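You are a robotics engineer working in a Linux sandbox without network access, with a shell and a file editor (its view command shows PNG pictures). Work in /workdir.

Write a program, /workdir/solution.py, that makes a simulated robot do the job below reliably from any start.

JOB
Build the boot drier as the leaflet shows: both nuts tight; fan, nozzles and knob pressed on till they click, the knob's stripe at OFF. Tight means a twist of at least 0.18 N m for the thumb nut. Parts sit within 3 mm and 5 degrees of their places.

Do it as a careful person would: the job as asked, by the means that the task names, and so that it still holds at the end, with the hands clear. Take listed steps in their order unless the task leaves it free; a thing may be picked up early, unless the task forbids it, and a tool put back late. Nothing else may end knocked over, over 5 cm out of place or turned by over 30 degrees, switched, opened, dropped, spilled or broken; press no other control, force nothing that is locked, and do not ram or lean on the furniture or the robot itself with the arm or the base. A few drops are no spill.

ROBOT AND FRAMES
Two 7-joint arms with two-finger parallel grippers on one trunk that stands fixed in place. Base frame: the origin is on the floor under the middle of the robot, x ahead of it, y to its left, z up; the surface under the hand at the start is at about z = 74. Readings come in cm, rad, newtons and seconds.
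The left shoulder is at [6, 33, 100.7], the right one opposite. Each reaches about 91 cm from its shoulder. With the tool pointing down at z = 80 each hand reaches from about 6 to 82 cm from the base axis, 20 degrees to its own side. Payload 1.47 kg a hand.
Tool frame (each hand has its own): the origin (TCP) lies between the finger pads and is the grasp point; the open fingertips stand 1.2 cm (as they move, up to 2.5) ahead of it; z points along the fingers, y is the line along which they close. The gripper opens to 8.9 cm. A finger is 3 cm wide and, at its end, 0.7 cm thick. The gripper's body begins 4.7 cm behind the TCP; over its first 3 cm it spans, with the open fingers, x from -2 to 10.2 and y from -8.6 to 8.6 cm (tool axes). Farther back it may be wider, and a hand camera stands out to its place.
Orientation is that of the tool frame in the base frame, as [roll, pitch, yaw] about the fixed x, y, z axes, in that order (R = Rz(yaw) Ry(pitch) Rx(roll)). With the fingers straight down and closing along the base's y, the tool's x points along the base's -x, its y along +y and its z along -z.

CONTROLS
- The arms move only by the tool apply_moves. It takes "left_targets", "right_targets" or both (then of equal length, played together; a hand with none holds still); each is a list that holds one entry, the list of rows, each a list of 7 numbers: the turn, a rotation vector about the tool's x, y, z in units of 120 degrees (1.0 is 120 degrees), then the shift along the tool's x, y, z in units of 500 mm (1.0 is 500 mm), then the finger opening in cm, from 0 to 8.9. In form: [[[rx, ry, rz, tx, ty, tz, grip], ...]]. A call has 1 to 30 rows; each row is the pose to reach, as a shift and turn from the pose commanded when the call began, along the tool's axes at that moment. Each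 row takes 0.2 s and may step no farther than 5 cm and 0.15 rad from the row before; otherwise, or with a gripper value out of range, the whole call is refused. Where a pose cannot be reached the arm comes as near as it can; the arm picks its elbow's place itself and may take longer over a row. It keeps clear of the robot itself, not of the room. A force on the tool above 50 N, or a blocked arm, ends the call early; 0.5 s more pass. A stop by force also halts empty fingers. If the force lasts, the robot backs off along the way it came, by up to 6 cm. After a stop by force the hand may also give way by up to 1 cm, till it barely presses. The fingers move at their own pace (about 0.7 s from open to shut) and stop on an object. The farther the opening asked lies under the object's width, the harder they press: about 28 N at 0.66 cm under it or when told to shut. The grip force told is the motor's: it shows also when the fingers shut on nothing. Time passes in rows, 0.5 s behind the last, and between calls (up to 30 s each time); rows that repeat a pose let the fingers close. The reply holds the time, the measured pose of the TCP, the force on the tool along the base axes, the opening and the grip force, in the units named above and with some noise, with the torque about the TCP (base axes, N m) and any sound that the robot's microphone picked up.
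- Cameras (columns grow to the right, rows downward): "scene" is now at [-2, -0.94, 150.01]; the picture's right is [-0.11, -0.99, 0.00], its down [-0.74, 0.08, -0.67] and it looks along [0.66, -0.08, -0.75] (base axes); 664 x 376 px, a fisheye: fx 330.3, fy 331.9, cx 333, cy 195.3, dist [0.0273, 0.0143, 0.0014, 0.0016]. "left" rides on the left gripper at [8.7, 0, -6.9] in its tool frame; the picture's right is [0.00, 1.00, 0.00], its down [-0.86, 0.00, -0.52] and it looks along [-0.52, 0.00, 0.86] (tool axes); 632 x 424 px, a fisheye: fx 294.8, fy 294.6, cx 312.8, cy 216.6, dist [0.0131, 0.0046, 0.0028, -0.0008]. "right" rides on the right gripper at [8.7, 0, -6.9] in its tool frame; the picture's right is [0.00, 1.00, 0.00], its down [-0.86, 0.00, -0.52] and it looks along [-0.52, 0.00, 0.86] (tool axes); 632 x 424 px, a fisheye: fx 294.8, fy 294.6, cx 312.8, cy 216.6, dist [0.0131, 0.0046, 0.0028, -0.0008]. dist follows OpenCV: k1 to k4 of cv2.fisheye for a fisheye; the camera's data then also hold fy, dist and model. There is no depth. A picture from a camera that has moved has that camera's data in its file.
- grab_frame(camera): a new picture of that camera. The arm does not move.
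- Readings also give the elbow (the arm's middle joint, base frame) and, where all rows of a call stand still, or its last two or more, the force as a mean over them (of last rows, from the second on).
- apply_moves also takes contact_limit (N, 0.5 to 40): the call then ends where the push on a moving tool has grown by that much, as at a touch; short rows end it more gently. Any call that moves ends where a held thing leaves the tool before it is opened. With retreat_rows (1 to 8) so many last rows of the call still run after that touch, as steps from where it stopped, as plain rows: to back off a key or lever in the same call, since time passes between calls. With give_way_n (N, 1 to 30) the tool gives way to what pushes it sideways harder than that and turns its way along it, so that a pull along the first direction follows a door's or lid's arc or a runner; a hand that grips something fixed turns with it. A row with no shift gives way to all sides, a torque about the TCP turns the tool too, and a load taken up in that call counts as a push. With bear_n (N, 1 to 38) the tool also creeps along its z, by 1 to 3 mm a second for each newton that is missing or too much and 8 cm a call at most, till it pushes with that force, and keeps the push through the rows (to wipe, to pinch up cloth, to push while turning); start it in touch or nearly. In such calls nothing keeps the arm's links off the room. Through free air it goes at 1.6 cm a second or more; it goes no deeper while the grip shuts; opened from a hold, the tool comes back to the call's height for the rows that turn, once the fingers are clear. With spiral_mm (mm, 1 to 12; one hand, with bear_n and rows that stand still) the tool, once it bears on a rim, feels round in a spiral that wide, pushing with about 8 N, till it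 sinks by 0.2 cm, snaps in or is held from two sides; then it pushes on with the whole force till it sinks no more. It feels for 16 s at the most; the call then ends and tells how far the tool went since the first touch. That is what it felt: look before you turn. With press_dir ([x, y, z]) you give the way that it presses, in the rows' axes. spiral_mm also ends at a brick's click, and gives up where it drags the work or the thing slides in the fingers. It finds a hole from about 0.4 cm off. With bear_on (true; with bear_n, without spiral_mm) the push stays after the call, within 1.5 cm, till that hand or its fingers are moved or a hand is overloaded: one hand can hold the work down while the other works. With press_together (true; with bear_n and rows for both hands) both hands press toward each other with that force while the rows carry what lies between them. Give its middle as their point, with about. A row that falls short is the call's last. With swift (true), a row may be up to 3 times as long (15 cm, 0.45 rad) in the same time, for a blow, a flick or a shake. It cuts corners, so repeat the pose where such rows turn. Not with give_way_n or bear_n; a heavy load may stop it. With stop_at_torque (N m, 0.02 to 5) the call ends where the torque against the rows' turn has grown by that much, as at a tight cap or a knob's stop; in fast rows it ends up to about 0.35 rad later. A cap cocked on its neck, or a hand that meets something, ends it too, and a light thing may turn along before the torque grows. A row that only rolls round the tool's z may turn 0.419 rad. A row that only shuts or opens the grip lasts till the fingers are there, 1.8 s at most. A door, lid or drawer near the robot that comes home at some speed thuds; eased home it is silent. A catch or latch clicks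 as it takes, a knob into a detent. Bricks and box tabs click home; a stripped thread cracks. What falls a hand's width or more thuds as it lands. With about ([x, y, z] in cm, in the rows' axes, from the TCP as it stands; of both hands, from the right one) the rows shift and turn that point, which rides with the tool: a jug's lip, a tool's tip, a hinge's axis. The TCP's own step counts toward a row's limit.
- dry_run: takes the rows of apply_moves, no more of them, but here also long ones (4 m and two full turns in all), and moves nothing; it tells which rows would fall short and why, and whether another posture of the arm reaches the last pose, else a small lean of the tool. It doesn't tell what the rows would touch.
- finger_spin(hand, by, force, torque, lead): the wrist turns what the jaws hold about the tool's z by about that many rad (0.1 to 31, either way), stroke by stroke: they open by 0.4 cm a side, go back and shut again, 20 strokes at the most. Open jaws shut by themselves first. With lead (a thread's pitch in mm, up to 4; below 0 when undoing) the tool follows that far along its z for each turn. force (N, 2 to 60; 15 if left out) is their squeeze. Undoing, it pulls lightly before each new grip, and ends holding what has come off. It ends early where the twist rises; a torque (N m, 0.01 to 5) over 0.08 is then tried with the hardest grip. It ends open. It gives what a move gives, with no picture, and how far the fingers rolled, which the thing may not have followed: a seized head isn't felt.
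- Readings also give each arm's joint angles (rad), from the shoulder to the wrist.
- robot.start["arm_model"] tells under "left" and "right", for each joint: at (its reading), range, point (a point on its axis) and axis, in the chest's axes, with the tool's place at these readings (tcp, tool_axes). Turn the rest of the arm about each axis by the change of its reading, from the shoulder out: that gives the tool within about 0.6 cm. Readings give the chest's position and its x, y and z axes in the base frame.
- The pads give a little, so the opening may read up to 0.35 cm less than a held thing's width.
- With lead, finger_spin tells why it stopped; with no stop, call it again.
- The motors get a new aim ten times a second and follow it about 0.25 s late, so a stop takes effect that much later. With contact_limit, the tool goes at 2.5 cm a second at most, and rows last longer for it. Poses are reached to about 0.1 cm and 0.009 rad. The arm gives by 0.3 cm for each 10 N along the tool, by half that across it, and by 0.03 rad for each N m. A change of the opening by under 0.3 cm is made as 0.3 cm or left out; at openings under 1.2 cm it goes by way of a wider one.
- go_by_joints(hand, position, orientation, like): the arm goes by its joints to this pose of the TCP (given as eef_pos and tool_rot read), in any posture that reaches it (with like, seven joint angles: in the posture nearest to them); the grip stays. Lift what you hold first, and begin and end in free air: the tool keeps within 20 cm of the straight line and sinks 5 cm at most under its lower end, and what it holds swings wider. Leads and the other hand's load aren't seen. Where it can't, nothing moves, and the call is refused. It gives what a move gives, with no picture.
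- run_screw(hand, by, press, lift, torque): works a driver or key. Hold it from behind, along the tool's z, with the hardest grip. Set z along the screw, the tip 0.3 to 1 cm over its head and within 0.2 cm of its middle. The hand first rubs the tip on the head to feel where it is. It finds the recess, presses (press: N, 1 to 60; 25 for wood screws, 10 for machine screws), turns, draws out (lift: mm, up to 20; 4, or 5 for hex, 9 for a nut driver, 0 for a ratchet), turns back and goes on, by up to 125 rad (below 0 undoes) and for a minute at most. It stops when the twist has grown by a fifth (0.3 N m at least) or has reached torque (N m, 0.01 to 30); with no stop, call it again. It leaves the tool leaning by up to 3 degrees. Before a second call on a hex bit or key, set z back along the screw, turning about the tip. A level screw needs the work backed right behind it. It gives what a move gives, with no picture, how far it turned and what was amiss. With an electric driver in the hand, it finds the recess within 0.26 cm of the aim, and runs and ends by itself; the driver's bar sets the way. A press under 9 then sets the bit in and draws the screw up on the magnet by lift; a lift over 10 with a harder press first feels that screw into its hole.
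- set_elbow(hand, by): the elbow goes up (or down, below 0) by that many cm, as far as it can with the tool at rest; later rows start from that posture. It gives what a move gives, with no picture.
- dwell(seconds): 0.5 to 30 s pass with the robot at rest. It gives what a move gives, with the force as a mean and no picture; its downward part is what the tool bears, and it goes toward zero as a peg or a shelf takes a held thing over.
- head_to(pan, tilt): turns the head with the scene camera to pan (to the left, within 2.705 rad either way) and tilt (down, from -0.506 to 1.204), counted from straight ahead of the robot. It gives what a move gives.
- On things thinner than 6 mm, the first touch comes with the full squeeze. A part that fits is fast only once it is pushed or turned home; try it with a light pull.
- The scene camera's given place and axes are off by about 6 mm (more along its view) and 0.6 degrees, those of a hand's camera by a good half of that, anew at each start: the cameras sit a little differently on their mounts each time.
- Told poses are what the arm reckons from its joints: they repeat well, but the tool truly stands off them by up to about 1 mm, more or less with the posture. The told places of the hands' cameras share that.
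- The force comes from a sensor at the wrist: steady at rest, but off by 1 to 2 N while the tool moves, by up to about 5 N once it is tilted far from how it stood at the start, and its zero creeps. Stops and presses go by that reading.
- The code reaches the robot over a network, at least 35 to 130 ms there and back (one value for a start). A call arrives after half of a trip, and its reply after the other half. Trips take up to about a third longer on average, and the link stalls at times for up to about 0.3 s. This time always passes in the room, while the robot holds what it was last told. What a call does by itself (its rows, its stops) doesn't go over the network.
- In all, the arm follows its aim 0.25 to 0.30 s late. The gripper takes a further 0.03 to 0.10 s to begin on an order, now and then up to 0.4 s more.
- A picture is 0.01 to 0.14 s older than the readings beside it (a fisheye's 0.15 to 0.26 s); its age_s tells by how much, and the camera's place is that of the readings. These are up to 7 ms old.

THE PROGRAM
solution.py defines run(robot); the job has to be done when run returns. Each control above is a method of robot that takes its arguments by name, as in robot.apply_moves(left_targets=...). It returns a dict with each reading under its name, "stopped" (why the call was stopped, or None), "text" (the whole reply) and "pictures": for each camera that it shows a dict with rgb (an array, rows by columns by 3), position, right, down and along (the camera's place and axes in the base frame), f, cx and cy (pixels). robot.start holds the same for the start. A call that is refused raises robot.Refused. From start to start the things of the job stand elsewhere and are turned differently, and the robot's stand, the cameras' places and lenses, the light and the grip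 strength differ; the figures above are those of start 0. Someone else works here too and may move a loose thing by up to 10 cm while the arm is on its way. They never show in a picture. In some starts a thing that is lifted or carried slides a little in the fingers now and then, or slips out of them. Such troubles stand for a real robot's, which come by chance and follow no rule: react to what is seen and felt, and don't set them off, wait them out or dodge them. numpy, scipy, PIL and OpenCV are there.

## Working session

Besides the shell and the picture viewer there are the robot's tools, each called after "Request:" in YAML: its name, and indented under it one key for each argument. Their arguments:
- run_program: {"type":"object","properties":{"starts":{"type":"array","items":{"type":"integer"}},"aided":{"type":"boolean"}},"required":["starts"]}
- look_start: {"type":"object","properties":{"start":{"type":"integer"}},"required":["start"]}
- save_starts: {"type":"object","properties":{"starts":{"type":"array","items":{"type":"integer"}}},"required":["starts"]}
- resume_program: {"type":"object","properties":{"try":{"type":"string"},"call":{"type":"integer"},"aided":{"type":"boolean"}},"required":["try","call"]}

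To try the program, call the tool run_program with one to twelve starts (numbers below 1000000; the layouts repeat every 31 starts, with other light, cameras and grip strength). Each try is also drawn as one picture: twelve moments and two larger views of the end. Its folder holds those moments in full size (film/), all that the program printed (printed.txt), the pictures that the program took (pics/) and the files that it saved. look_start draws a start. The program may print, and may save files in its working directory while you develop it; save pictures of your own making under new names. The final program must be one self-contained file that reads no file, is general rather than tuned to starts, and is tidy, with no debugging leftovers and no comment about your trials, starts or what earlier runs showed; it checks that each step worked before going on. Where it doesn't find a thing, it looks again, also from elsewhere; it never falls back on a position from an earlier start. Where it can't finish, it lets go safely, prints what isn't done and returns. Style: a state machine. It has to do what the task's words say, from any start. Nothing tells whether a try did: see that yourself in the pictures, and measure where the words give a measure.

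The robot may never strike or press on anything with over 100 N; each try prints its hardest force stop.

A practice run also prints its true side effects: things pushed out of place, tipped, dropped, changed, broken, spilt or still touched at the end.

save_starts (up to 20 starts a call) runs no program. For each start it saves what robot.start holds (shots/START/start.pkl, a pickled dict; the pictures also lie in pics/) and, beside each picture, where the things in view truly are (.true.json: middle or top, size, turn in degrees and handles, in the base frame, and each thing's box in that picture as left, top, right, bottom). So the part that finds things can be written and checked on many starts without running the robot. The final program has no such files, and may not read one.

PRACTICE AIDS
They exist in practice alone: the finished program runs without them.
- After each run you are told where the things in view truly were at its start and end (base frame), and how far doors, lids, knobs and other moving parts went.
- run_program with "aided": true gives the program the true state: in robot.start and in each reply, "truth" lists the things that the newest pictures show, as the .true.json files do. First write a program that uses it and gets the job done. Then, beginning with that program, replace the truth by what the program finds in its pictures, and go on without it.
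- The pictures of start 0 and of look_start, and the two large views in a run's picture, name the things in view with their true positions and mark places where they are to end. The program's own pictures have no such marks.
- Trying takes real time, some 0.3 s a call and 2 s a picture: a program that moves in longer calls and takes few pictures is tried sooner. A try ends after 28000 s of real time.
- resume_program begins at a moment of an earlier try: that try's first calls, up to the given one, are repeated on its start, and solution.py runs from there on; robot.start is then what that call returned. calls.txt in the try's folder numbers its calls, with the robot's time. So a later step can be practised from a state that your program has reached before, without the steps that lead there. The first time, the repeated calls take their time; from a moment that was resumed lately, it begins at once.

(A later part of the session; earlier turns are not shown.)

```bash
cd /workdir && wc -l src/* && cat src/80_job.py
```

```text
   104 src/00_head.py
   204 src/10_shape.py
    65 src/15_parts.py
   105 src/20_view.py
    85 src/30_fit.py
   294 src/40_find.py
    70 src/50_kin.py
    82 src/55_holds.py
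   137 src/60_site.py
   245 src/65_plan.py
    95 src/70_arm.py
   357 src/80_job.py
  1843 total
# ---------------------------------------------------------------- the state machine

TIGHT = 0.25  # the twist that the nuts get, in N m
CLOSE = (6, 4, 3, 2, 1.5, 1, 0.7)  # the widths for fitting a thing in a close view
MOST_STATES, MOST_SURVEYS, MOST_SNAGS = 600, 12, 20


class Job:
    """Each state is a method that returns the next state."""

    def __init__(self, robot):
        self.arms, self.site = [Arm(robot, hand) for hand in HANDS], Site()
        self.planner = Planner(self.arms, self.site)
        self.arm, self.move, self.part, self.goal = self.arms[0], None, None, None
        self.inspected, self.in_the_way, self.blamed = set(), [], set()
        self.stale, self.slid = True, False
        self.surveys = self.snags = self.tries = 0

    # ------------------------------------------------------------ deciding and looking

    def choose(self):
        """Goes on with the leaflet's next step, or with what has to come before it."""
        site, seats = self.site, self.site.next_seats()
        if not (seats or self.stale) or self.surveys > MOST_SURVEYS or self.snags > MOST_SNAGS:
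            return self.finish
        if self.stale:
            return self.survey
        parts = self.in_the_way[:1] or [part for part in site.loose if part.kind == seats[0].kind]
        if not (parts or any(seat.filled for seat in seats)):
            return self.survey
        if not self.in_the_way and not self.slid and any(seat.kind == "nut" and not seat.done for seat in site.seats):
            self.slid, self.move = True, self.planner.slide()
            return self.pick if self.move else self.choose
        if not self.in_the_way and any(seat.filled for seat in seats):
            return self.tighten
        self.part = next((part for part in parts if part not in self.inspected), None)
        if self.part:
            return self.inspect
        if self.in_the_way:
            self.move = self.planner.set_aside(self.in_the_way.pop(0))
            return self.pick if self.move else self.choose
        self.move = self.planner.build_in(parts, seats)
        if not self.move:
            return self.blame(parts + seats)
        return self.sight if self.move.seat and self.move.seat.kind == "cover" else self.pick

    def survey(self):
        """Looks over the table with both hand cameras, from other places each time, and takes stock."""
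        site, views = self.site, []
        for arm in self.arms:
            arm.set_grip(WIDE)
            shots = []
            for tool in self.planner.lookouts(arm, self.surveys):
                self.travel(arm, tool)
                shots.append(arm.shot())
            arm.camera = arm.camera or calibrate(shots)
            views += [View(*shot, *arm.camera) for shot in shots]
        self.surveys += 1
        self.stale, self.slid = not site.take_stock(views), False
        due = {seat.kind for seat in site.next_seats()}
        self.in_the_way = [part for part in site.loose if part.kind not in due and site.gap(part, site.drier()) < 1.5]
        return self.choose

    def inspect(self):
        """Looks closely at a part from two sides to see exactly where and how it lies."""
        arm, tools = self.planner.viewpoints(self.part)
        arm.set_grip(WIDE)
        views, before = [], self.part.middle
        for tool in tools:
            self.travel(arm, tool)
            views.append(arm.look())
        self.stale = not self.site.find_again(self.part, views)
        if np.linalg.norm(self.part.middle - before) < 3:
            self.inspected.add(self.part)
        return self.choose

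    def sight(self):
        """Takes the base's bearings from above, since the cover will hide it from the hand that carries it."""
        move, base = self.move, self.site.base
        place = base.pose.inverse() @ move.goal
        move.arm.set_grip(WIDE)
        self.travel(move.arm, (move.goal @ move.hold.tool).backed(BACK))
        self.refit_base(move.arm.look(), self.site.things(base))
        self.move = move._replace(goal=base.pose @ place)
        return self.pick

    # ------------------------------------------------------------ moving a part

    def pick(self):
        """Checks from right above that the part is still there, takes it and lifts it."""
        arm, part, hold = self.move.arm, self.move.part, self.move.hold.tool
        arm.set_grip(self.move.hold.opening)
        self.travel(arm, (self.move.start @ hold).backed(BACK))
        seen = part.at(self.move.start)
        if not self.confirm(arm.look(), seen, self.site.things(part)):
            self.inspected.discard(part)
            self.planner.shunned.append(arm.aim.backed(-BACK))
            self.stale, self.snags = part is self.site.base, self.snags + 1
            return self.choose
        arm.move(seen.pose @ hold, contact_limit=6)
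        arm.set_grip(0)
        if not self.holding():
            raise Snag(f"the fingers missed the {part.kind}")
        arm.part, arm.load, self.tries = part, part.at(arm.pose.inverse() @ seen.pose), 0
        if part is self.site.base:
            arm.move(arm.aim.shifted(self.move.goal.p - self.move.start.p), 0.6, contact_limit=20)
            return self.release
        arm.move(arm.aim.shifted(3 * UP), 1.0, contact_limit=15)
        return self.carry

    def carry(self):
        """Brings the part to just above where it goes, lining it up by what the camera sees of both."""
        arm, seat, self.goal = self.arm, self.move.seat, self.move.goal
        entry, place = LEAFLET[seat.kind].entry if seat else 0.8, self.site.base.pose.inverse() @ self.goal
        self.travel(arm, self.tool_at(entry + 2.5))
        for gap in (entry + 0.8, entry + 0.2) if seat else (entry,):
            if not self.holding():
                raise Snag(f"the {arm.part.kind} slipped out")
            view = arm.look()
            held = self.refit_load(view)
            if seat and seat.kind != "cover":
                self.goal = self.refit_seat(view, held, place)
            if angle_between(held.pose.z, self.goal.z) > 0.45 or not self.planner.fits(self.tool_at(0), self.move):
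                raise Snag(f"the {arm.part.kind} has slid too far in the fingers")
            arm.move(self.tool_at(gap), contact_limit=6)
        return self.insert if seat else self.set_down

    def insert(self):
        """Lowers the part till it touches, feels for the way in if it stands on a rim, and presses it home."""
        arm, step = self.arm, LEAFLET[self.move.seat.kind]
        arm.clicked, before = False, np.inf
        arm.try_move(self.tool_at(-0.3), 0.15, contact_limit=step.touch)
        while self.holding() and not arm.clicked and 0.35 < self.height() < before - 0.3:
            before = self.height()
            arm.press(step.push, 2, spiral_mm=3.5)
        for force in (27, 32, 37):
            if step.clicks and self.holding() and not arm.clicked and self.height() < 0.6:
                arm.press(force)
        if self.holding() and (arm.clicked if step.clicks else self.height() < 0.35):
            self.site.fill(self.move.seat, arm.part)
            return self.release
        self.tries += 1
        arm.move(self.tool_at(step.entry + 2.5), 1.0, contact_limit=15)
        if self.tries > 2:
            raise Snag(f"the {arm.part.kind} doesn't go in")
        self.move = self.move._replace(goal=self.goal)
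        return self.carry

    def set_down(self):
        self.arm.try_move(self.tool_at(-0.15), 0.15, contact_limit=3)
        if self.height() > 0.5 and self.snags < MOST_SNAGS / 2:
            raise Snag(f"something is in the way under the {self.arm.part.kind}")
        return self.release

    def drag(self):
        """Draws a part that the fingers can't get round into the open, with their shut tips on its top."""
        arm, tool, shift = self.planner.drag(self.part)
        arm.set_grip(0)
        self.travel(arm, tool.backed(3))
        if not arm.try_move(tool.shifted(-UP), 0.3, contact_limit=2):
            arm.try_move(arm.aim.shifted(shift), 0.4, bear_n=4, press_dir=(-arm.aim.R[2]).tolist())
        arm.move(arm.pose.backed(3), 1.5)
        self.inspected.discard(self.part)
        self.blamed.clear()
        self.snags += 1
        return self.choose

    def release(self):
        arm, part = self.arm, self.arm.part
        part.pose, arm.part, arm.load = arm.pose @ arm.load.pose, None, None
        self.inspected.discard(part)
        arm.set_grip(self.move.hold.opening)
        arm.move(arm.aim.backed(BACK), 1.5)
        return self.verify if self.move.seat else self.choose

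    def verify(self):
        """Sees whether the part sits in its place; after the last one the whole drier is to be looked over."""
        seat = self.move.seat
        if seat.kind == "cover":
            self.refit_base(self.arm.look(), self.site.things(self.site.base))
        elif self.seen_height(seat) > LEAFLET[seat.kind].rest + 0.6 and not self.arm.clicked:
            seat.filled = seat.done = False
            raise Snag(f"the {seat.kind} isn't in its place")
        self.stale = not self.site.next_seats()
        return self.choose

    def tighten(self):
        """Runs down the nut that was put on its stud, till it is tight."""
        seat = next(seat for seat in self.site.next_seats() if seat.filled)
        cost, arm, tool = self.planner.spin(seat.pose.shifted(LEAFLET["nut"].rest * UP), self.site.things(seat))
        if cost == np.inf:
            return self.blame([seat])
        arm.set_grip(NUT + PLAY)
        self.travel(arm, tool.backed(3))
        height = self.seen_height(seat)
        if not -0.25 < height < 1.1:
            seat.filled = False
            raise Snag("the nut doesn't stand on its stud")
        arm.move(Pose(seat.pose.p + (height + NUT_GRIP) * UP, tool.R), contact_limit=5)
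        for _ in range(3):
            tight = arm.spin(20, TIGHT)
            if arm.reply["stopped"]:
                break
        arm.move(arm.aim.backed(4), 1.5)
        left = self.seen_height(seat)
        seat.done, seat.filled = tight and left < 0.3, left < max(0.3, height - 0.15)
        if not seat.done:
            raise Snag("the nut isn't tight")
        return self.choose

    # ------------------------------------------------------------ when it goes wrong, and the end

    def recover(self):
        """Gets the hand clear, puts down what it holds and has the table looked over again."""
        arm, self.stale = self.arm, True
        self.snags += 1
        self.planner.shunned.append(arm.aim)
        if self.snags > MOST_SNAGS:
            return self.finish
        if arm.load and self.holding() and arm.part is not self.site.base:
            arm.try_move(arm.pose.shifted(2 * UP), 1.0, contact_limit=15)
            self.move = self.planner.put_down(self.move, arm.load)
            return self.carry
        self.let_go(arm)
        return self.choose

    def finish(self):
        """Lets go of what is held, rests both arms and tells what isn't done."""
        self.snags = MOST_SNAGS + 1
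        if self.arm.load:
            self.arm.try_move(self.arm.pose.shifted(-30 * UP), contact_limit=3)
            self.let_go(self.arm)
        left = collections.Counter(seat.kind for seat in self.site.seats if not seat.done)
        print("Not done: " + ", ".join(f"{n} x {kind}" for kind, n in left.items()) if left else "The boot drier is built.")
        self.rest_arms()

    # ------------------------------------------------------------ what the states share

    def blame(self, wanted):
        """Where things can't be got at, has one of them or a part near them set aside, or at last one dragged free."""
        gaps = {part: self.site.gap(part, wanted) for part in self.site.loose if part not in self.blamed}
        nearest, self.part = min(gaps, key=gaps.get, default=None), wanted[0]
        if nearest and gaps[nearest] < 7:
            self.blamed.add(nearest)
            self.in_the_way.append(nearest)
            return self.choose
        if self.part in self.site.loose:
            return self.drag
        raise Snag(f"there is no way to get at the {self.part.kind}")

    def rest_arms(self, but=None):
        for arm in self.arms:
            if arm is not but and not arm.resting:
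                self.go(arm, arm.rest)
                arm.resting = True

    def travel(self, arm, goal):
        self.rest_arms(arm)
        self.go(arm, goal)

    def go(self, arm, goal):
        """Takes the shortest free way to the goal."""
        self.arm, arm.resting = arm, False
        leave, stops = self.planner.way(arm, goal)
        if np.linalg.norm(leave.p - arm.pose.p) > 0.5:
            arm.move(leave)
        for pose, posture in stops:
            arm.jump(pose, posture)
        if np.linalg.norm(goal.p - arm.aim.p) > 0.5:
            arm.move(goal, contact_limit=8)

    def let_go(self, arm):
        arm.part = arm.load = None
        arm.set_grip(min(arm.opening + PLAY, WIDE) if arm.grip == 0 else arm.grip)
        arm.try_move(arm.pose.backed(3), 1.0, contact_limit=10)

    def holding(self):
        return abs(self.arm.opening - self.move.hold.width) < min(0.45, 0.6 * self.move.hold.width)

    def tool_at(self, gap):
        """The tool pose that has the held part so high above its goal."""
        return self.goal.shifted(gap * UP) @ self.arm.load.pose.inverse()

    def height(self):
        return (self.arm.pose @ self.arm.load.pose).p[2] - self.goal.p[2]

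    def confirm(self, view, thing, others):
        """Refines the pose of a thing at rest; tells whether the view shows it there."""
        tilt, tries = 0.02 / thing.shape.radius, [thing.at(thing.pose), thing.at(thing.pose)]
        supports = [fit([view], seen, [0.25, 0.25, 0.02, tilt, tilt, 8 * tilt], others, widths)
                    for seen, widths in zip(tries, (CLOSE[2:], CLOSE))]
        seen = tries[supports[1] > supports[0] + 0.05]
        if max(supports) < 0.33 or np.linalg.norm(seen.middle - thing.middle) > 1:
            return False
        thing.pose = seen.pose
        return True

    def refit_base(self, view, others):
        base = self.site.base
        settle(base)
        in_sight = view.shows(base.pose.out(base.shape.edges(base.pose.into(view.camera.p))[0]), others).sum() > 60
        if in_sight and not self.confirm(view, base, others):
            raise Snag("the base isn't where it was")

    def refit_load(self, view):
        """Finds how the part lies in the fingers, where it may have slid or swung; returns it as the view has it."""
        load, axes = self.arm.load, view.tool.R
        held, pinch = load.at(view.tool @ load.pose), Pose((0, 0, tip_ahead(self.move.hold.width) - 0.7))
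        doubt = 0.27 if load.kind == "nozzle" and not self.tries else 0.05  # a nozzle's outline fits in many ways
        best = max(0.33, fit([view], held, [0.08, 0.04, 0.08, 0.003, 0.01, 0.003], (), CLOSE[1:], axes) + doubt)
        for lying in [load] + [flipped(load)] * (load.kind == "nut"):
            before = view.tool @ lying.pose
            for x, z, swing in CHANCE.normal(size=(30, 3)) * np.tile([(0.6, 0.6, 0), (0.6, 0.6, 0.2)], (15, 1)):
                slid = load.at(view.tool @ pinch @ Pose((x, 0, z), turn([0, swing, 0])) @ pinch.inverse() @ lying.pose)
                support = fit([view], slid, [0.5, 0.04, 0.5, 0.003, 0.2 if swing else 0.01, 0.003], (), CLOSE, axes)
                support -= 0.03 * np.linalg.norm(slid.pose.p - before.p) + 0.12 * np.linalg.norm(slid.pose.R - before.R)
                best, held = (support, slid) if support > best else (best, held)
        if held.kind == "knob":
            turn_to_stripe([view], held)
        load.pose = view.tool.inverse() @ held.pose
        return held

    def refit_seat(self, view, held, place):
        """The goal for the held part by what the view shows of the base and, for a nozzle, of its tube."""
        site, part = self.site, self.arm.part
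        self.refit_base(view, [held] + site.things(site.base, part))
        goal = site.base.pose @ place
        if part.kind == "nozzle":
            tube = min([seat for seat in site.seats if seat.kind in LENGTH], key=lambda seat: seat.distance(goal.p))
            seen = tube.at(tube.pose)
            fit([view], seen, [0.15, 0.15, 0.01, 0.002, 0.002, 0.001], [held] + site.things(tube, part), CLOSE[1:])
            goal = goal.shifted(seen.pose.out(tube.pose.into(goal.p)) - goal.p)
        return goal

    def seen_height(self, seat):
        """How high above its place a new picture shows the part of a seat; endless if it doesn't show it."""
        view, site = self.arm.look(), self.site
        self.refit_base(view, site.things(site.base))
        tries = [seat.at(seat.pose.shifted(height * UP)) for height in (0, 0.4, 0.8, 1.4)]
        slack = [0.06, 0.06, 0.3, 0.003, 0.003, 0.003]
        supports = np.array([fit([view], seen, slack, site.things(seat), CLOSE[2:]) for seen in tries])
        heights = np.array([seen.pose.p[2] for seen in tries]) - seat.pose.p[2]
        return heights[np.argmax(supports - 0.1 * np.abs(heights))] if supports.max() > 0.25 else np.inf


def run(robot):
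    cv2.setNumThreads(1)
    job = Job(robot)
    state = job.choose
    for count in itertools.count():
        try:
            state = job.finish() if count > MOST_STATES else state()
        except (Snag, robot.Refused) as snag:
            print(f"Snag in {state.__name__}: {snag}")
            state = None if state == job.finish or count > MOST_STATES else job.recover
        if state is None:
            return
```

```bash
cd /workdir && cat src/65_plan.py src/70_arm.py
```

```text
# ---------------------------------------------------------------- planning

CAMERA, SIGHT = np.array([8.7, 0, -6.9]), np.array([-0.517, 0, 0.856])  # a hand camera's place and line of sight
REGRASP = 5.0  # the cost of one more move of a part
MARGIN = 2.0  # the room that a move by joints leaves all round
FOREARM = np.array([(0, -4), (0, 4), (7, -4), (7, 4), (14, 0), (21, 0)])  # points back from the wrist and across it

# The arm takes the part, seen as its twin at start, by the hold and brings it to the goal, which may be a seat.
Move = collections.namedtuple("Move", "arm part start goal seat hold")


def leaning_tool(yaw, pitch):
    """Tool axes with the camera on the side that yaw points to and the fingers swung toward it by pitch."""
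    return level(0 * UP, yaw + np.pi).R @ DOWN @ turn([0, pitch, 0])


class Stand:
    """A part at a pose, with the cost and the best twin pose of each hold there for each arm."""

    def __init__(self, planner, part, thing, holds, against=0.0, seat=None):
        self.part, self.against, self.seat = part, against, seat
        pose, twins = thing.pose, twins_of(part.kind)
        if len(twins) > 4 and abs(pose.z[2]) < 0.99:
            pose = pose @ level(0 * UP, np.arctan2(pose.R[2, 1], pose.R[2, 0]))
        self.poses, things, costs = pose @ twins, planner.site.things(part), []
        for k in range(0, len(holds), 1500 // len(twins)):
            some = holds[k:k + 1500 // len(twins)]
            tools = (self.poses[None] @ joined([hold.tool for hold in some])[:, None]).flat()
            balls = np.repeat([gripper_balls(hold.opening) for hold in some], len(twins), 0)
            costs.append(planner.rate(tools, balls, things, BACK, 7).reshape(len(HANDS), -1, len(twins)))
        costs = np.concatenate(costs, 1) + (np.inf if planner.site.overhung(thing, part) else 0)
        self.twin, self.cost = costs.argmin(2).ravel(), (costs.min(2) + [hold.cost / 2 for hold in holds]).ravel()


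class Planner:
    """Chooses holds, moves, places to look from and ways through the air that the arms can reach and that hit nothing."""

    def __init__(self, arms, site):
        self.arms, self.site, self.shunned = arms, site, []

    def room(self, tools, balls, things):
        return self.site.room(tools.out(balls[..., :3]), things) - balls[..., 3]

    def fits(self, tool, move):
        """Whether the fingers can let go of the move's part at that tool pose."""
        return self.room(tool, gripper_balls(move.hold.opening), self.site.things(move.part)).min() > -0.25

    def limb_room(self, arm, postures, things, slack=0.0):
        """The forearm's room; with so much slack also that from the trunk and from where the other arm rests."""
        tcp, _, joints, axes = arm.kinematics.forward(postures)
        forearm = joints[:, 5:6] + FOREARM @ np.stack([unit(joints[:, 3] - joints[:, 5]), axes[:, 5]], 1)
        limb = np.stack([forearm[:, -1], joints[:, 5], tcp], 1)
        own = np.minimum(np.hypot(limb[..., 0], limb[..., 1]) - 22, 26 + arm.side * limb[..., 1])
        return np.minimum(self.site.room(forearm, things).min(1) - 6, own.min(1) + slack)

    def rate(self, tools, balls, things, back=0.0, lift=0.0):
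        """The cost of tool poses for each arm, with the way back and the way up from them; endless if out of the question."""
        tilt = angle_between(tools.z, -UP)
        cost = np.where(tilt < 1.7, tilt + tilt ** 2 + 2 * np.maximum(-tools.R[:, 2, 0], 0), np.inf)
        for tool in self.shunned:
            cost += 4 * ((np.linalg.norm(tools.p - tool.p, axis=1) < 4) & ((tools.R * tool.R).sum((1, 2)) > 2.8))
        ways = [tools] + [tools.backed(back), tools.shifted(lift * UP)] * (back > 0)
        balls = np.broadcast_to(balls, (len(tools),) + balls.shape[-2:])
        for way, weight in zip(ways, (4, 1, 1)):
            some = cost < np.inf
            room = (self.room(way[some], balls[some], things) / (0.2 + 0.3 * balls[some, :, 3])).min(1, initial=9)
            cost[some] += np.where(room > 0, weight * np.exp(-np.abs(room)), np.inf)
        costs, some = np.tile(cost, (len(self.arms), 1)), cost < np.inf
        for arm, cost in zip(self.arms, costs) if some.any() else ():
            first, strain = arm.kinematics.solve(tools[some])[0], 0
            for way in ways:
                postures, reached = arm.kinematics.track(first, way[some], 7 * (way is not tools))
                room = self.limb_room(arm, postures, things)
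                here = arm.kinematics.strain(postures) + 3 * np.exp(-np.abs(room) / 3)
                strain = np.maximum(strain, np.where(reached & (room > 0), here, np.inf))
            cost[some] += strain
        return costs

    def first_move(self, holds, starts, spots, goals):
        """The cost of the best chain of up to three moves from a start by way of spots to a goal, and its first move."""
        ends = spots + goals
        table, against = np.array([end.cost for end in ends]), np.array([end.against for end in ends])
        onward = np.where(np.arange(len(ends)) < len(spots), np.inf, against)
        for _ in range(2):
            further = np.min(table + onward[:, None], 0)
            onward[:len(spots)] = (REGRASP + against + np.min(table + further, 1))[:len(spots)]
        total = np.array([start.cost for start in starts])[:, None] + table + onward[:, None]
        s, e, k = np.unravel_index(total.argmin(), total.shape)
        start, end, (hand, hold) = starts[s], ends[e], divmod(k, len(holds))
        move = Move(self.arms[hand], start.part, start.poses[start.twin[k]], end.poses[end.twin[k]], end.seat, holds[hold])
        return total.min(), move if total.min() < np.inf else None

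    def spots(self, part, holds, n):
        return [Stand(self, part, thing, holds, against) for thing, against in self.site.spots(part, n)]

    def build_in(self, parts, seats):
        """The next move that brings one of the parts to one of the seats, if need be by way of the table."""
        holds, above = holds_of(parts[0].kind), LEAFLET[parts[0].kind].rest * UP
        starts = [Stand(self, part, part, holds) for part in parts]
        nearest = min(parts, key=lambda part: self.site.gap(part, seats))
        goals = [Stand(self, nearest, seat.at(seat.pose.shifted(above)), holds, seat=seat) for seat in seats]
        cost, move = self.first_move(holds, starts, [], goals)
        easiest, spots = min(starts, key=lambda start: start.cost.min()), []
        for n, good_enough in ((5, 11), (12, 30)):
            if cost > good_enough and easiest.cost.min() < np.inf and min(goal.cost.min() for goal in goals) < np.inf:
                spots += self.spots(easiest.part, holds, n)
                cost, move = min((cost, move), self.first_move(holds, [easiest], spots, goals), key=lambda m: m[0])
        return move

    def set_aside(self, part):
        """A move that takes the part to a free place, upright if it can be."""
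        holds = holds_of(part.kind, cramped=True)
        cost = Stand(self, part, part, holds).cost.reshape(len(HANDS), -1).min(0)
        holds = [holds[k] for k in np.argsort(cost)[:80] if cost[k] < np.inf]
        spots = holds and self.spots(part, holds, 6)
        return self.first_move(holds, [Stand(self, part, part, holds)], [], spots)[1] if spots else None

    def put_down(self, move, load):
        """The move changed so that it ends on the table, for the part as it now lies in the hand."""
        holds = [move.hold._replace(tool=load.pose.inverse())]
        spots, hand = self.spots(move.part, holds, 25), self.arms.index(move.arm)
        best = min(spots, key=lambda spot: spot.cost[hand] + spot.against, default=None)
        goal = best.poses[best.twin[hand]] if best and best.cost[hand] < np.inf else move.start
        return move._replace(goal=goal, seat=None)

    def spin(self, nut, things):
        """The cost, arm and tool pose for running down a nut: from straight above and with room all round."""
        tools = level(nut.p + NUT_GRIP * UP, circle(12)) @ Pose(R=DOWN)
        costs = self.rate(tools, gripper_balls(NUT + PLAY), things, 3, 3)
        hand, k = np.unravel_index(costs.argmin(), costs.shape)
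        free = self.room(tools, gripper_balls(NUT + PLAY), things).min() > -0.3
        return costs.min() if free else np.inf, self.arms[hand], tools[k]

    def nuts_cost(self, base):
        return max(self.spin(base @ Pose((*at, DECK + LEAFLET["nut"].rest)), [])[0] for at in STUDS)

    def slide(self):
        """The shortest slide of the base that brings both studs within easy reach, if they aren't."""
        base, holds, options = self.site.base, holds_of(self.site.base.kind), []
        if self.nuts_cost(base.pose) < 3:
            return None
        others = self.site.things(*self.site.drier())
        for way, length in itertools.product(np.radians(np.arange(135, 226, 15)), (2, 3, 4, 4.6, 6, 8)):
            there = base.at(base.pose.shifted(length * np.array([np.cos(way), np.sin(way), 0])))
            if self.site.room(there.skin + 0.7 * UP, others).min() > 0.5:
                options.append((self.nuts_cost(there.pose) + length / 3 + 3 * (length > 5), there))
        cost, there = min(options, key=lambda option: option[0], default=(np.inf, None))
        if cost < self.nuts_cost(base.pose):
            return self.first_move(holds, [Stand(self, base, base, holds)], [], [Stand(self, base, there, holds)])[1]
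        return None

    def drag(self, part):
        """An arm, a tool pose with the shut fingertips on top of the part, and a shift that draws it into the open."""
        site, others = self.site, self.site.things(part)
        column = part.middle + np.outer(np.arange(8, -1, -0.1), UP)
        top = level(column[np.argmax(part.distance(column) < 0)], circle(12))
        touches = joined([hold.tool for x in (0, -0.9, 0.9) for hold in pinches(0, 0, (x, 0, 0), (0, 20), -0.3)])
        tools, balls = (top[:, None] @ touches).flat(), gripper_balls(0)

        def openness(shift):
            path = part.skin + UP + np.multiply.outer((0.3, 0.6, 1), shift)[:, None]
            gaps = [min([4] + [other.distance(skin).min() for other in others if other not in site.boards]) for skin in path]
            clear = site.room(path, others).min() > -0.2 and site.ground.read(site.ground.inland, part.middle + shift) > 3
            return sum(gaps) + CHANCE.uniform() if clear else 0

        shifts = [(openness(shift), shift) for shift in 5 * level(0 * UP, circle(16)).R[:, 0]]
        for worth, shift in sorted(shifts, key=lambda option: -option[0]):
            costs = self.rate(tools, balls, others, 3, 3) + self.rate(tools.shifted(shift), balls, others, 3, 3)
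            hand, k = np.unravel_index(costs.argmin(), costs.shape)
            if worth > 0 and costs.min() < np.inf:
                return self.arms[hand], tools[k], shift
        raise Snag(f"there is no way to get at the {part.kind}")

    def lookouts(self, arm, turn_number):
        """Tool poses from which the arm's camera sees its half of the table; others on each of three turns."""
        shift, pitch = (((0, 0), 0.44), ((-7, 9), 0.44), ((-2, -2), 0.2))[turn_number % 3]
        eyes = np.add([(45, 3), (68, 3), (70, 24), (45, 24), (68, 46), (45, 46)], shift)
        R = leaning_tool(0.6 * arm.side * np.arctan2(eyes[:, 1] - 33, eyes[:, 0] - 6), pitch)
        tools = Pose(np.c_[eyes * (1, arm.side), np.full(len(eyes), TABLE + 43)] - R @ CAMERA, R)
        return tools[arm.kinematics.solve(tools)[1]]

    def viewpoints(self, thing):
        """An arm, and two tool poses from which its camera sees the thing close up from different sides."""
        others, near = self.site.things(thing), 19 + 0.8 * thing.shape.radius
        R = np.concatenate([leaning_tool(circle(12), pitch) for pitch in (-0.2, 0.15, 0.5)] * 2)
        distance = np.repeat([near, near + 9], len(R) // 2)
        eyes = thing.middle - distance[:, None] * (R @ SIGHT)
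        tools, points = Pose(eyes - R @ CAMERA, R), CHANCE.choice(thing.skin, 30)
        hidden = [np.any([other.hides(points + 0.3 * UP, eye) for other in others], 0).mean() for eye in eyes]
        costs = self.rate(tools, gripper_balls(WIDE), self.site.things(), 2, 2) + 8 * np.array(hidden) + distance / 8
        costs += [[0.5 * arm.resting] for arm in self.arms]
        apart = angle_between((R @ SIGHT)[:, None], R @ SIGHT)
        twist = np.linalg.norm(R[:, None] - R, axis=(2, 3))
        pairs = costs[:, :, None] + costs[:, None] + 8 * np.maximum(0.9 - apart, 0) + 0.4 * twist
        hand, first, second = np.unravel_index(pairs.argmin(), pairs.shape)
        return self.arms[hand], tools[[first, second]]

    def exits(self, arm, tool, posture, balls, things):
        """The cost, pose and posture of each place in free air that a straight move leads to from a tool pose."""
        inward, lengths, found = unit((arm.kinematics.points[0] - tool.p) * (1 - UP)), np.r_[0:9:2, 11:30:4], []
        for way in (UP, UP + 0.7 * inward):
            steps = tool.shifted(np.outer(lengths, way))
            postures, reached = arm.kinematics.track(np.tile(posture, (len(steps), 1)), steps, 15)
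            room = np.minimum(self.room(steps, balls, things).min(1), self.limb_room(arm, postures, things, 3) + 1)
            easy = reached & (arm.kinematics.strain(postures) < np.inf) & (room > min(room[0], 0) - 0.2)
            passable = np.logical_and.accumulate(easy | (lengths == 0))
            brink = np.maximum(10 - self.site.ground.read(self.site.ground.inland, steps.p), 0) * bool(arm.load)
            found += [(lengths[k] * np.linalg.norm(way) + 8 * brink[k], steps[k], postures[k])
                      for k in np.flatnonzero(passable & (room > MARGIN)) if k or way is UP]
        return found

    def stops(self, arm, first, last, balls, things):
        """The postures at which a move by joints pauses so as to keep near to straight lines; None if it isn't free."""
        n = 12 * (1 + int(np.max(np.abs(last - first) * (70, 70, 50, 50, 30, 30, 14)) / 30))
        postures = np.linspace(first, last, n + 1)
        tools = arm.kinematics.pose(postures)
        if min(self.limb_room(arm, postures, things, 3).min() + 1, self.room(tools, balls, things).min()) < MARGIN - 0.5:
            return None
        for pieces in (1, 2, 3, 4):
            marks = np.arange(0, n + 1, n // pieces)
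            chords = np.transpose([np.interp(np.arange(n + 1), marks, column) for column in tools.p[marks].T])
            if np.linalg.norm(tools.p - chords, axis=1).max() < 15 and (tools.p - chords)[:, 2].min() > -4:
                break
        return [(tools[k], postures[k]) for k in marks[1:-1]]

    def way(self, arm, goal):
        """The shortest free way to a tool pose: a pose to move straight to, then poses and postures to go to by joints."""
        balls, things = gripper_balls(round(arm.opening, 1)), self.site.things(arm.part)
        if arm.load:
            skin = arm.load.pose.out(CHANCE.choice(arm.load.shape.points, 120))
            balls = np.vstack([balls, np.c_[skin, np.full(len(skin), 0.3)]])
        starts = self.exits(arm, arm.pose, arm.joints, balls, things)
        ends = self.exits(arm, goal, arm.kinematics.solve(goal.flat())[0][0], balls, things)
        pairs = sorted(itertools.product(starts, ends), key=lambda pair: pair[0][0] + 1.5 * pair[1][0])
        for (_, leave, first), (_, enter, last) in pairs:
            stops = self.stops(arm, first, last, balls, things)
            if stops is not None:
                return leave, stops + [(enter, last)]
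        rest = arm.kinematics.solve(arm.rest.flat())[0][0]
        for (_, leave, first), (_, enter, last) in pairs[::-10]:
            there, on = self.stops(arm, first, rest, balls, things), self.stops(arm, rest, last, balls, things)
            if there is not None and on is not None:
                return leave, there + [(arm.rest, rest)] + on + [(enter, last)]
        self.shunned.append(goal)
        raise Snag(f"the {arm.hand} arm finds no free way")
GIVE = np.array([0.015, 0.015, 0.03])  # how far the tool gives along its axes for each newton


class Snag(Exception):
    """Something didn't go as planned."""


class Arm:
    """One arm with its gripper and its camera."""

    def __init__(self, robot, hand):
        self.robot, self.hand, self.side, self.reply = robot, hand, 1 if hand == "left" else -1, robot.start
        self.kinematics = Kinematics(self.reply["arm_model"][hand], self.reply["chest position"], self.reply["chest axes"])
        self.rest, self.resting = Pose((38, 46 * self.side, TABLE + 36), leaning_tool(0, 0)), False
        self.aim, self.grip, self.camera, self.clicked = self.pose, WIDE, None, False
        self.part = self.load = None  # the part in the hand, and the same in the tool's frame

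    @property
    def pose(self):
        return Pose(self.reply[self.hand + "_eef_pos"],
                    Rotation.from_euler("xyz", self.reply[self.hand + "_tool_rot"]).as_matrix())

    @property
    def joints(self):
        return np.array(self.reply[self.hand + "_joint angles"])

    @property
    def opening(self):
        return self.reply[self.hand + "_gripper_width"]

    def play(self, rows, goal, **options):
        """Runs rows of turns and shifts that end at the goal; tells whether nothing stopped them."""
        rows = np.c_[np.divide(rows, [2 * np.pi / 3] * 3 + [50] * 3), np.full(len(rows), self.grip)]
        self.reply = self.robot.apply_moves(**{self.hand + "_targets": [rows.tolist()]}, **options)
        self.aim = self.pose if self.reply["stopped"] else goal
        self.clicked |= any(sound in str(self.reply.get("heard")) for sound in ("snap", "click"))
        return not self.reply["stopped"]

    def try_move(self, goal, step=3.0, **options):
        way = self.aim.inverse() @ goal
        spin = turn_vector(way.R)
        n = min(28, 1 + int(max(np.linalg.norm(way.p) / step, np.linalg.norm(spin) / 0.13)))
        return self.play(np.outer(np.r_[1:n + 1, n] / n, np.r_[spin, way.p]), goal, **options)

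    def move(self, goal, step=3.0, **options):
        """Moves the tool straight to the goal; a second try makes up for an aim that a push has left astray."""
        if self.try_move(goal, step, **options) and np.linalg.norm(self.pose.p - goal.p) > 0.2:
            self.aim = self.pose
            self.try_move(goal, step, **options)
        self.check_arrival(goal)

    def jump(self, goal, posture, splits=3):
        """Goes to the goal by the joints; a way that the robot refuses is gone in halves, the shortest ones straight."""
        angles = Rotation.from_matrix(goal.R.copy()).as_euler("xyz")
        try:
            self.reply = self.robot.go_by_joints(hand=self.hand, position=goal.p.tolist(), orientation=angles.tolist(),
                                                 like=posture.tolist())
            self.aim = self.pose if self.reply["stopped"] else goal
        except self.robot.Refused:
            halfway = (self.joints + posture) / 2
            if splits:
                self.jump(self.kinematics.pose(halfway[None])[0], halfway, splits - 1)
                self.jump(goal, posture, splits - 1)
            else:
                self.try_move(goal)
        self.check_arrival(goal)

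    def check_arrival(self, goal):
        if self.reply["stopped"]:
            raise Snag(f"the {self.hand} arm stopped: {self.reply['stopped']}")
        if np.linalg.norm(self.pose.p - goal.p) > 0.5 or np.linalg.norm(self.pose.R - goal.R) > 0.06:
            raise Snag(f"the {self.hand} arm fell short")

        if opening != self.grip:
            self.grip = opening
            self.play(np.zeros((1, 6)), self.aim)

    def press(self, force, rows=10, **options):
        """Pushes straight down and takes the push back again."""
        if self.play(np.zeros((rows, 6)), self.aim, bear_n=force, press_dir=(-self.aim.R[2]).tolist(), **options):
            self.aim = self.pose @ Pose(-GIVE * (self.reply[self.hand + "_contact_force"] @ self.pose.R))
            self.try_move(self.pose)

    def spin(self, angle, torque):
        """Runs a nut down by about that angle; tells whether the twist reached the torque."""
        self.reply = self.robot.finger_spin(hand=self.hand, by=angle, force=15, torque=torque, lead=1.0)
        self.aim, self.grip = self.pose, self.opening
        return "torque asked" in str(self.reply["stopped"])

    def shot(self):
        return self.robot.grab_frame(camera=self.hand)["pictures"][self.hand], self.pose, self.opening

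    def look(self):
        return View(*self.shot(), *self.camera)
```

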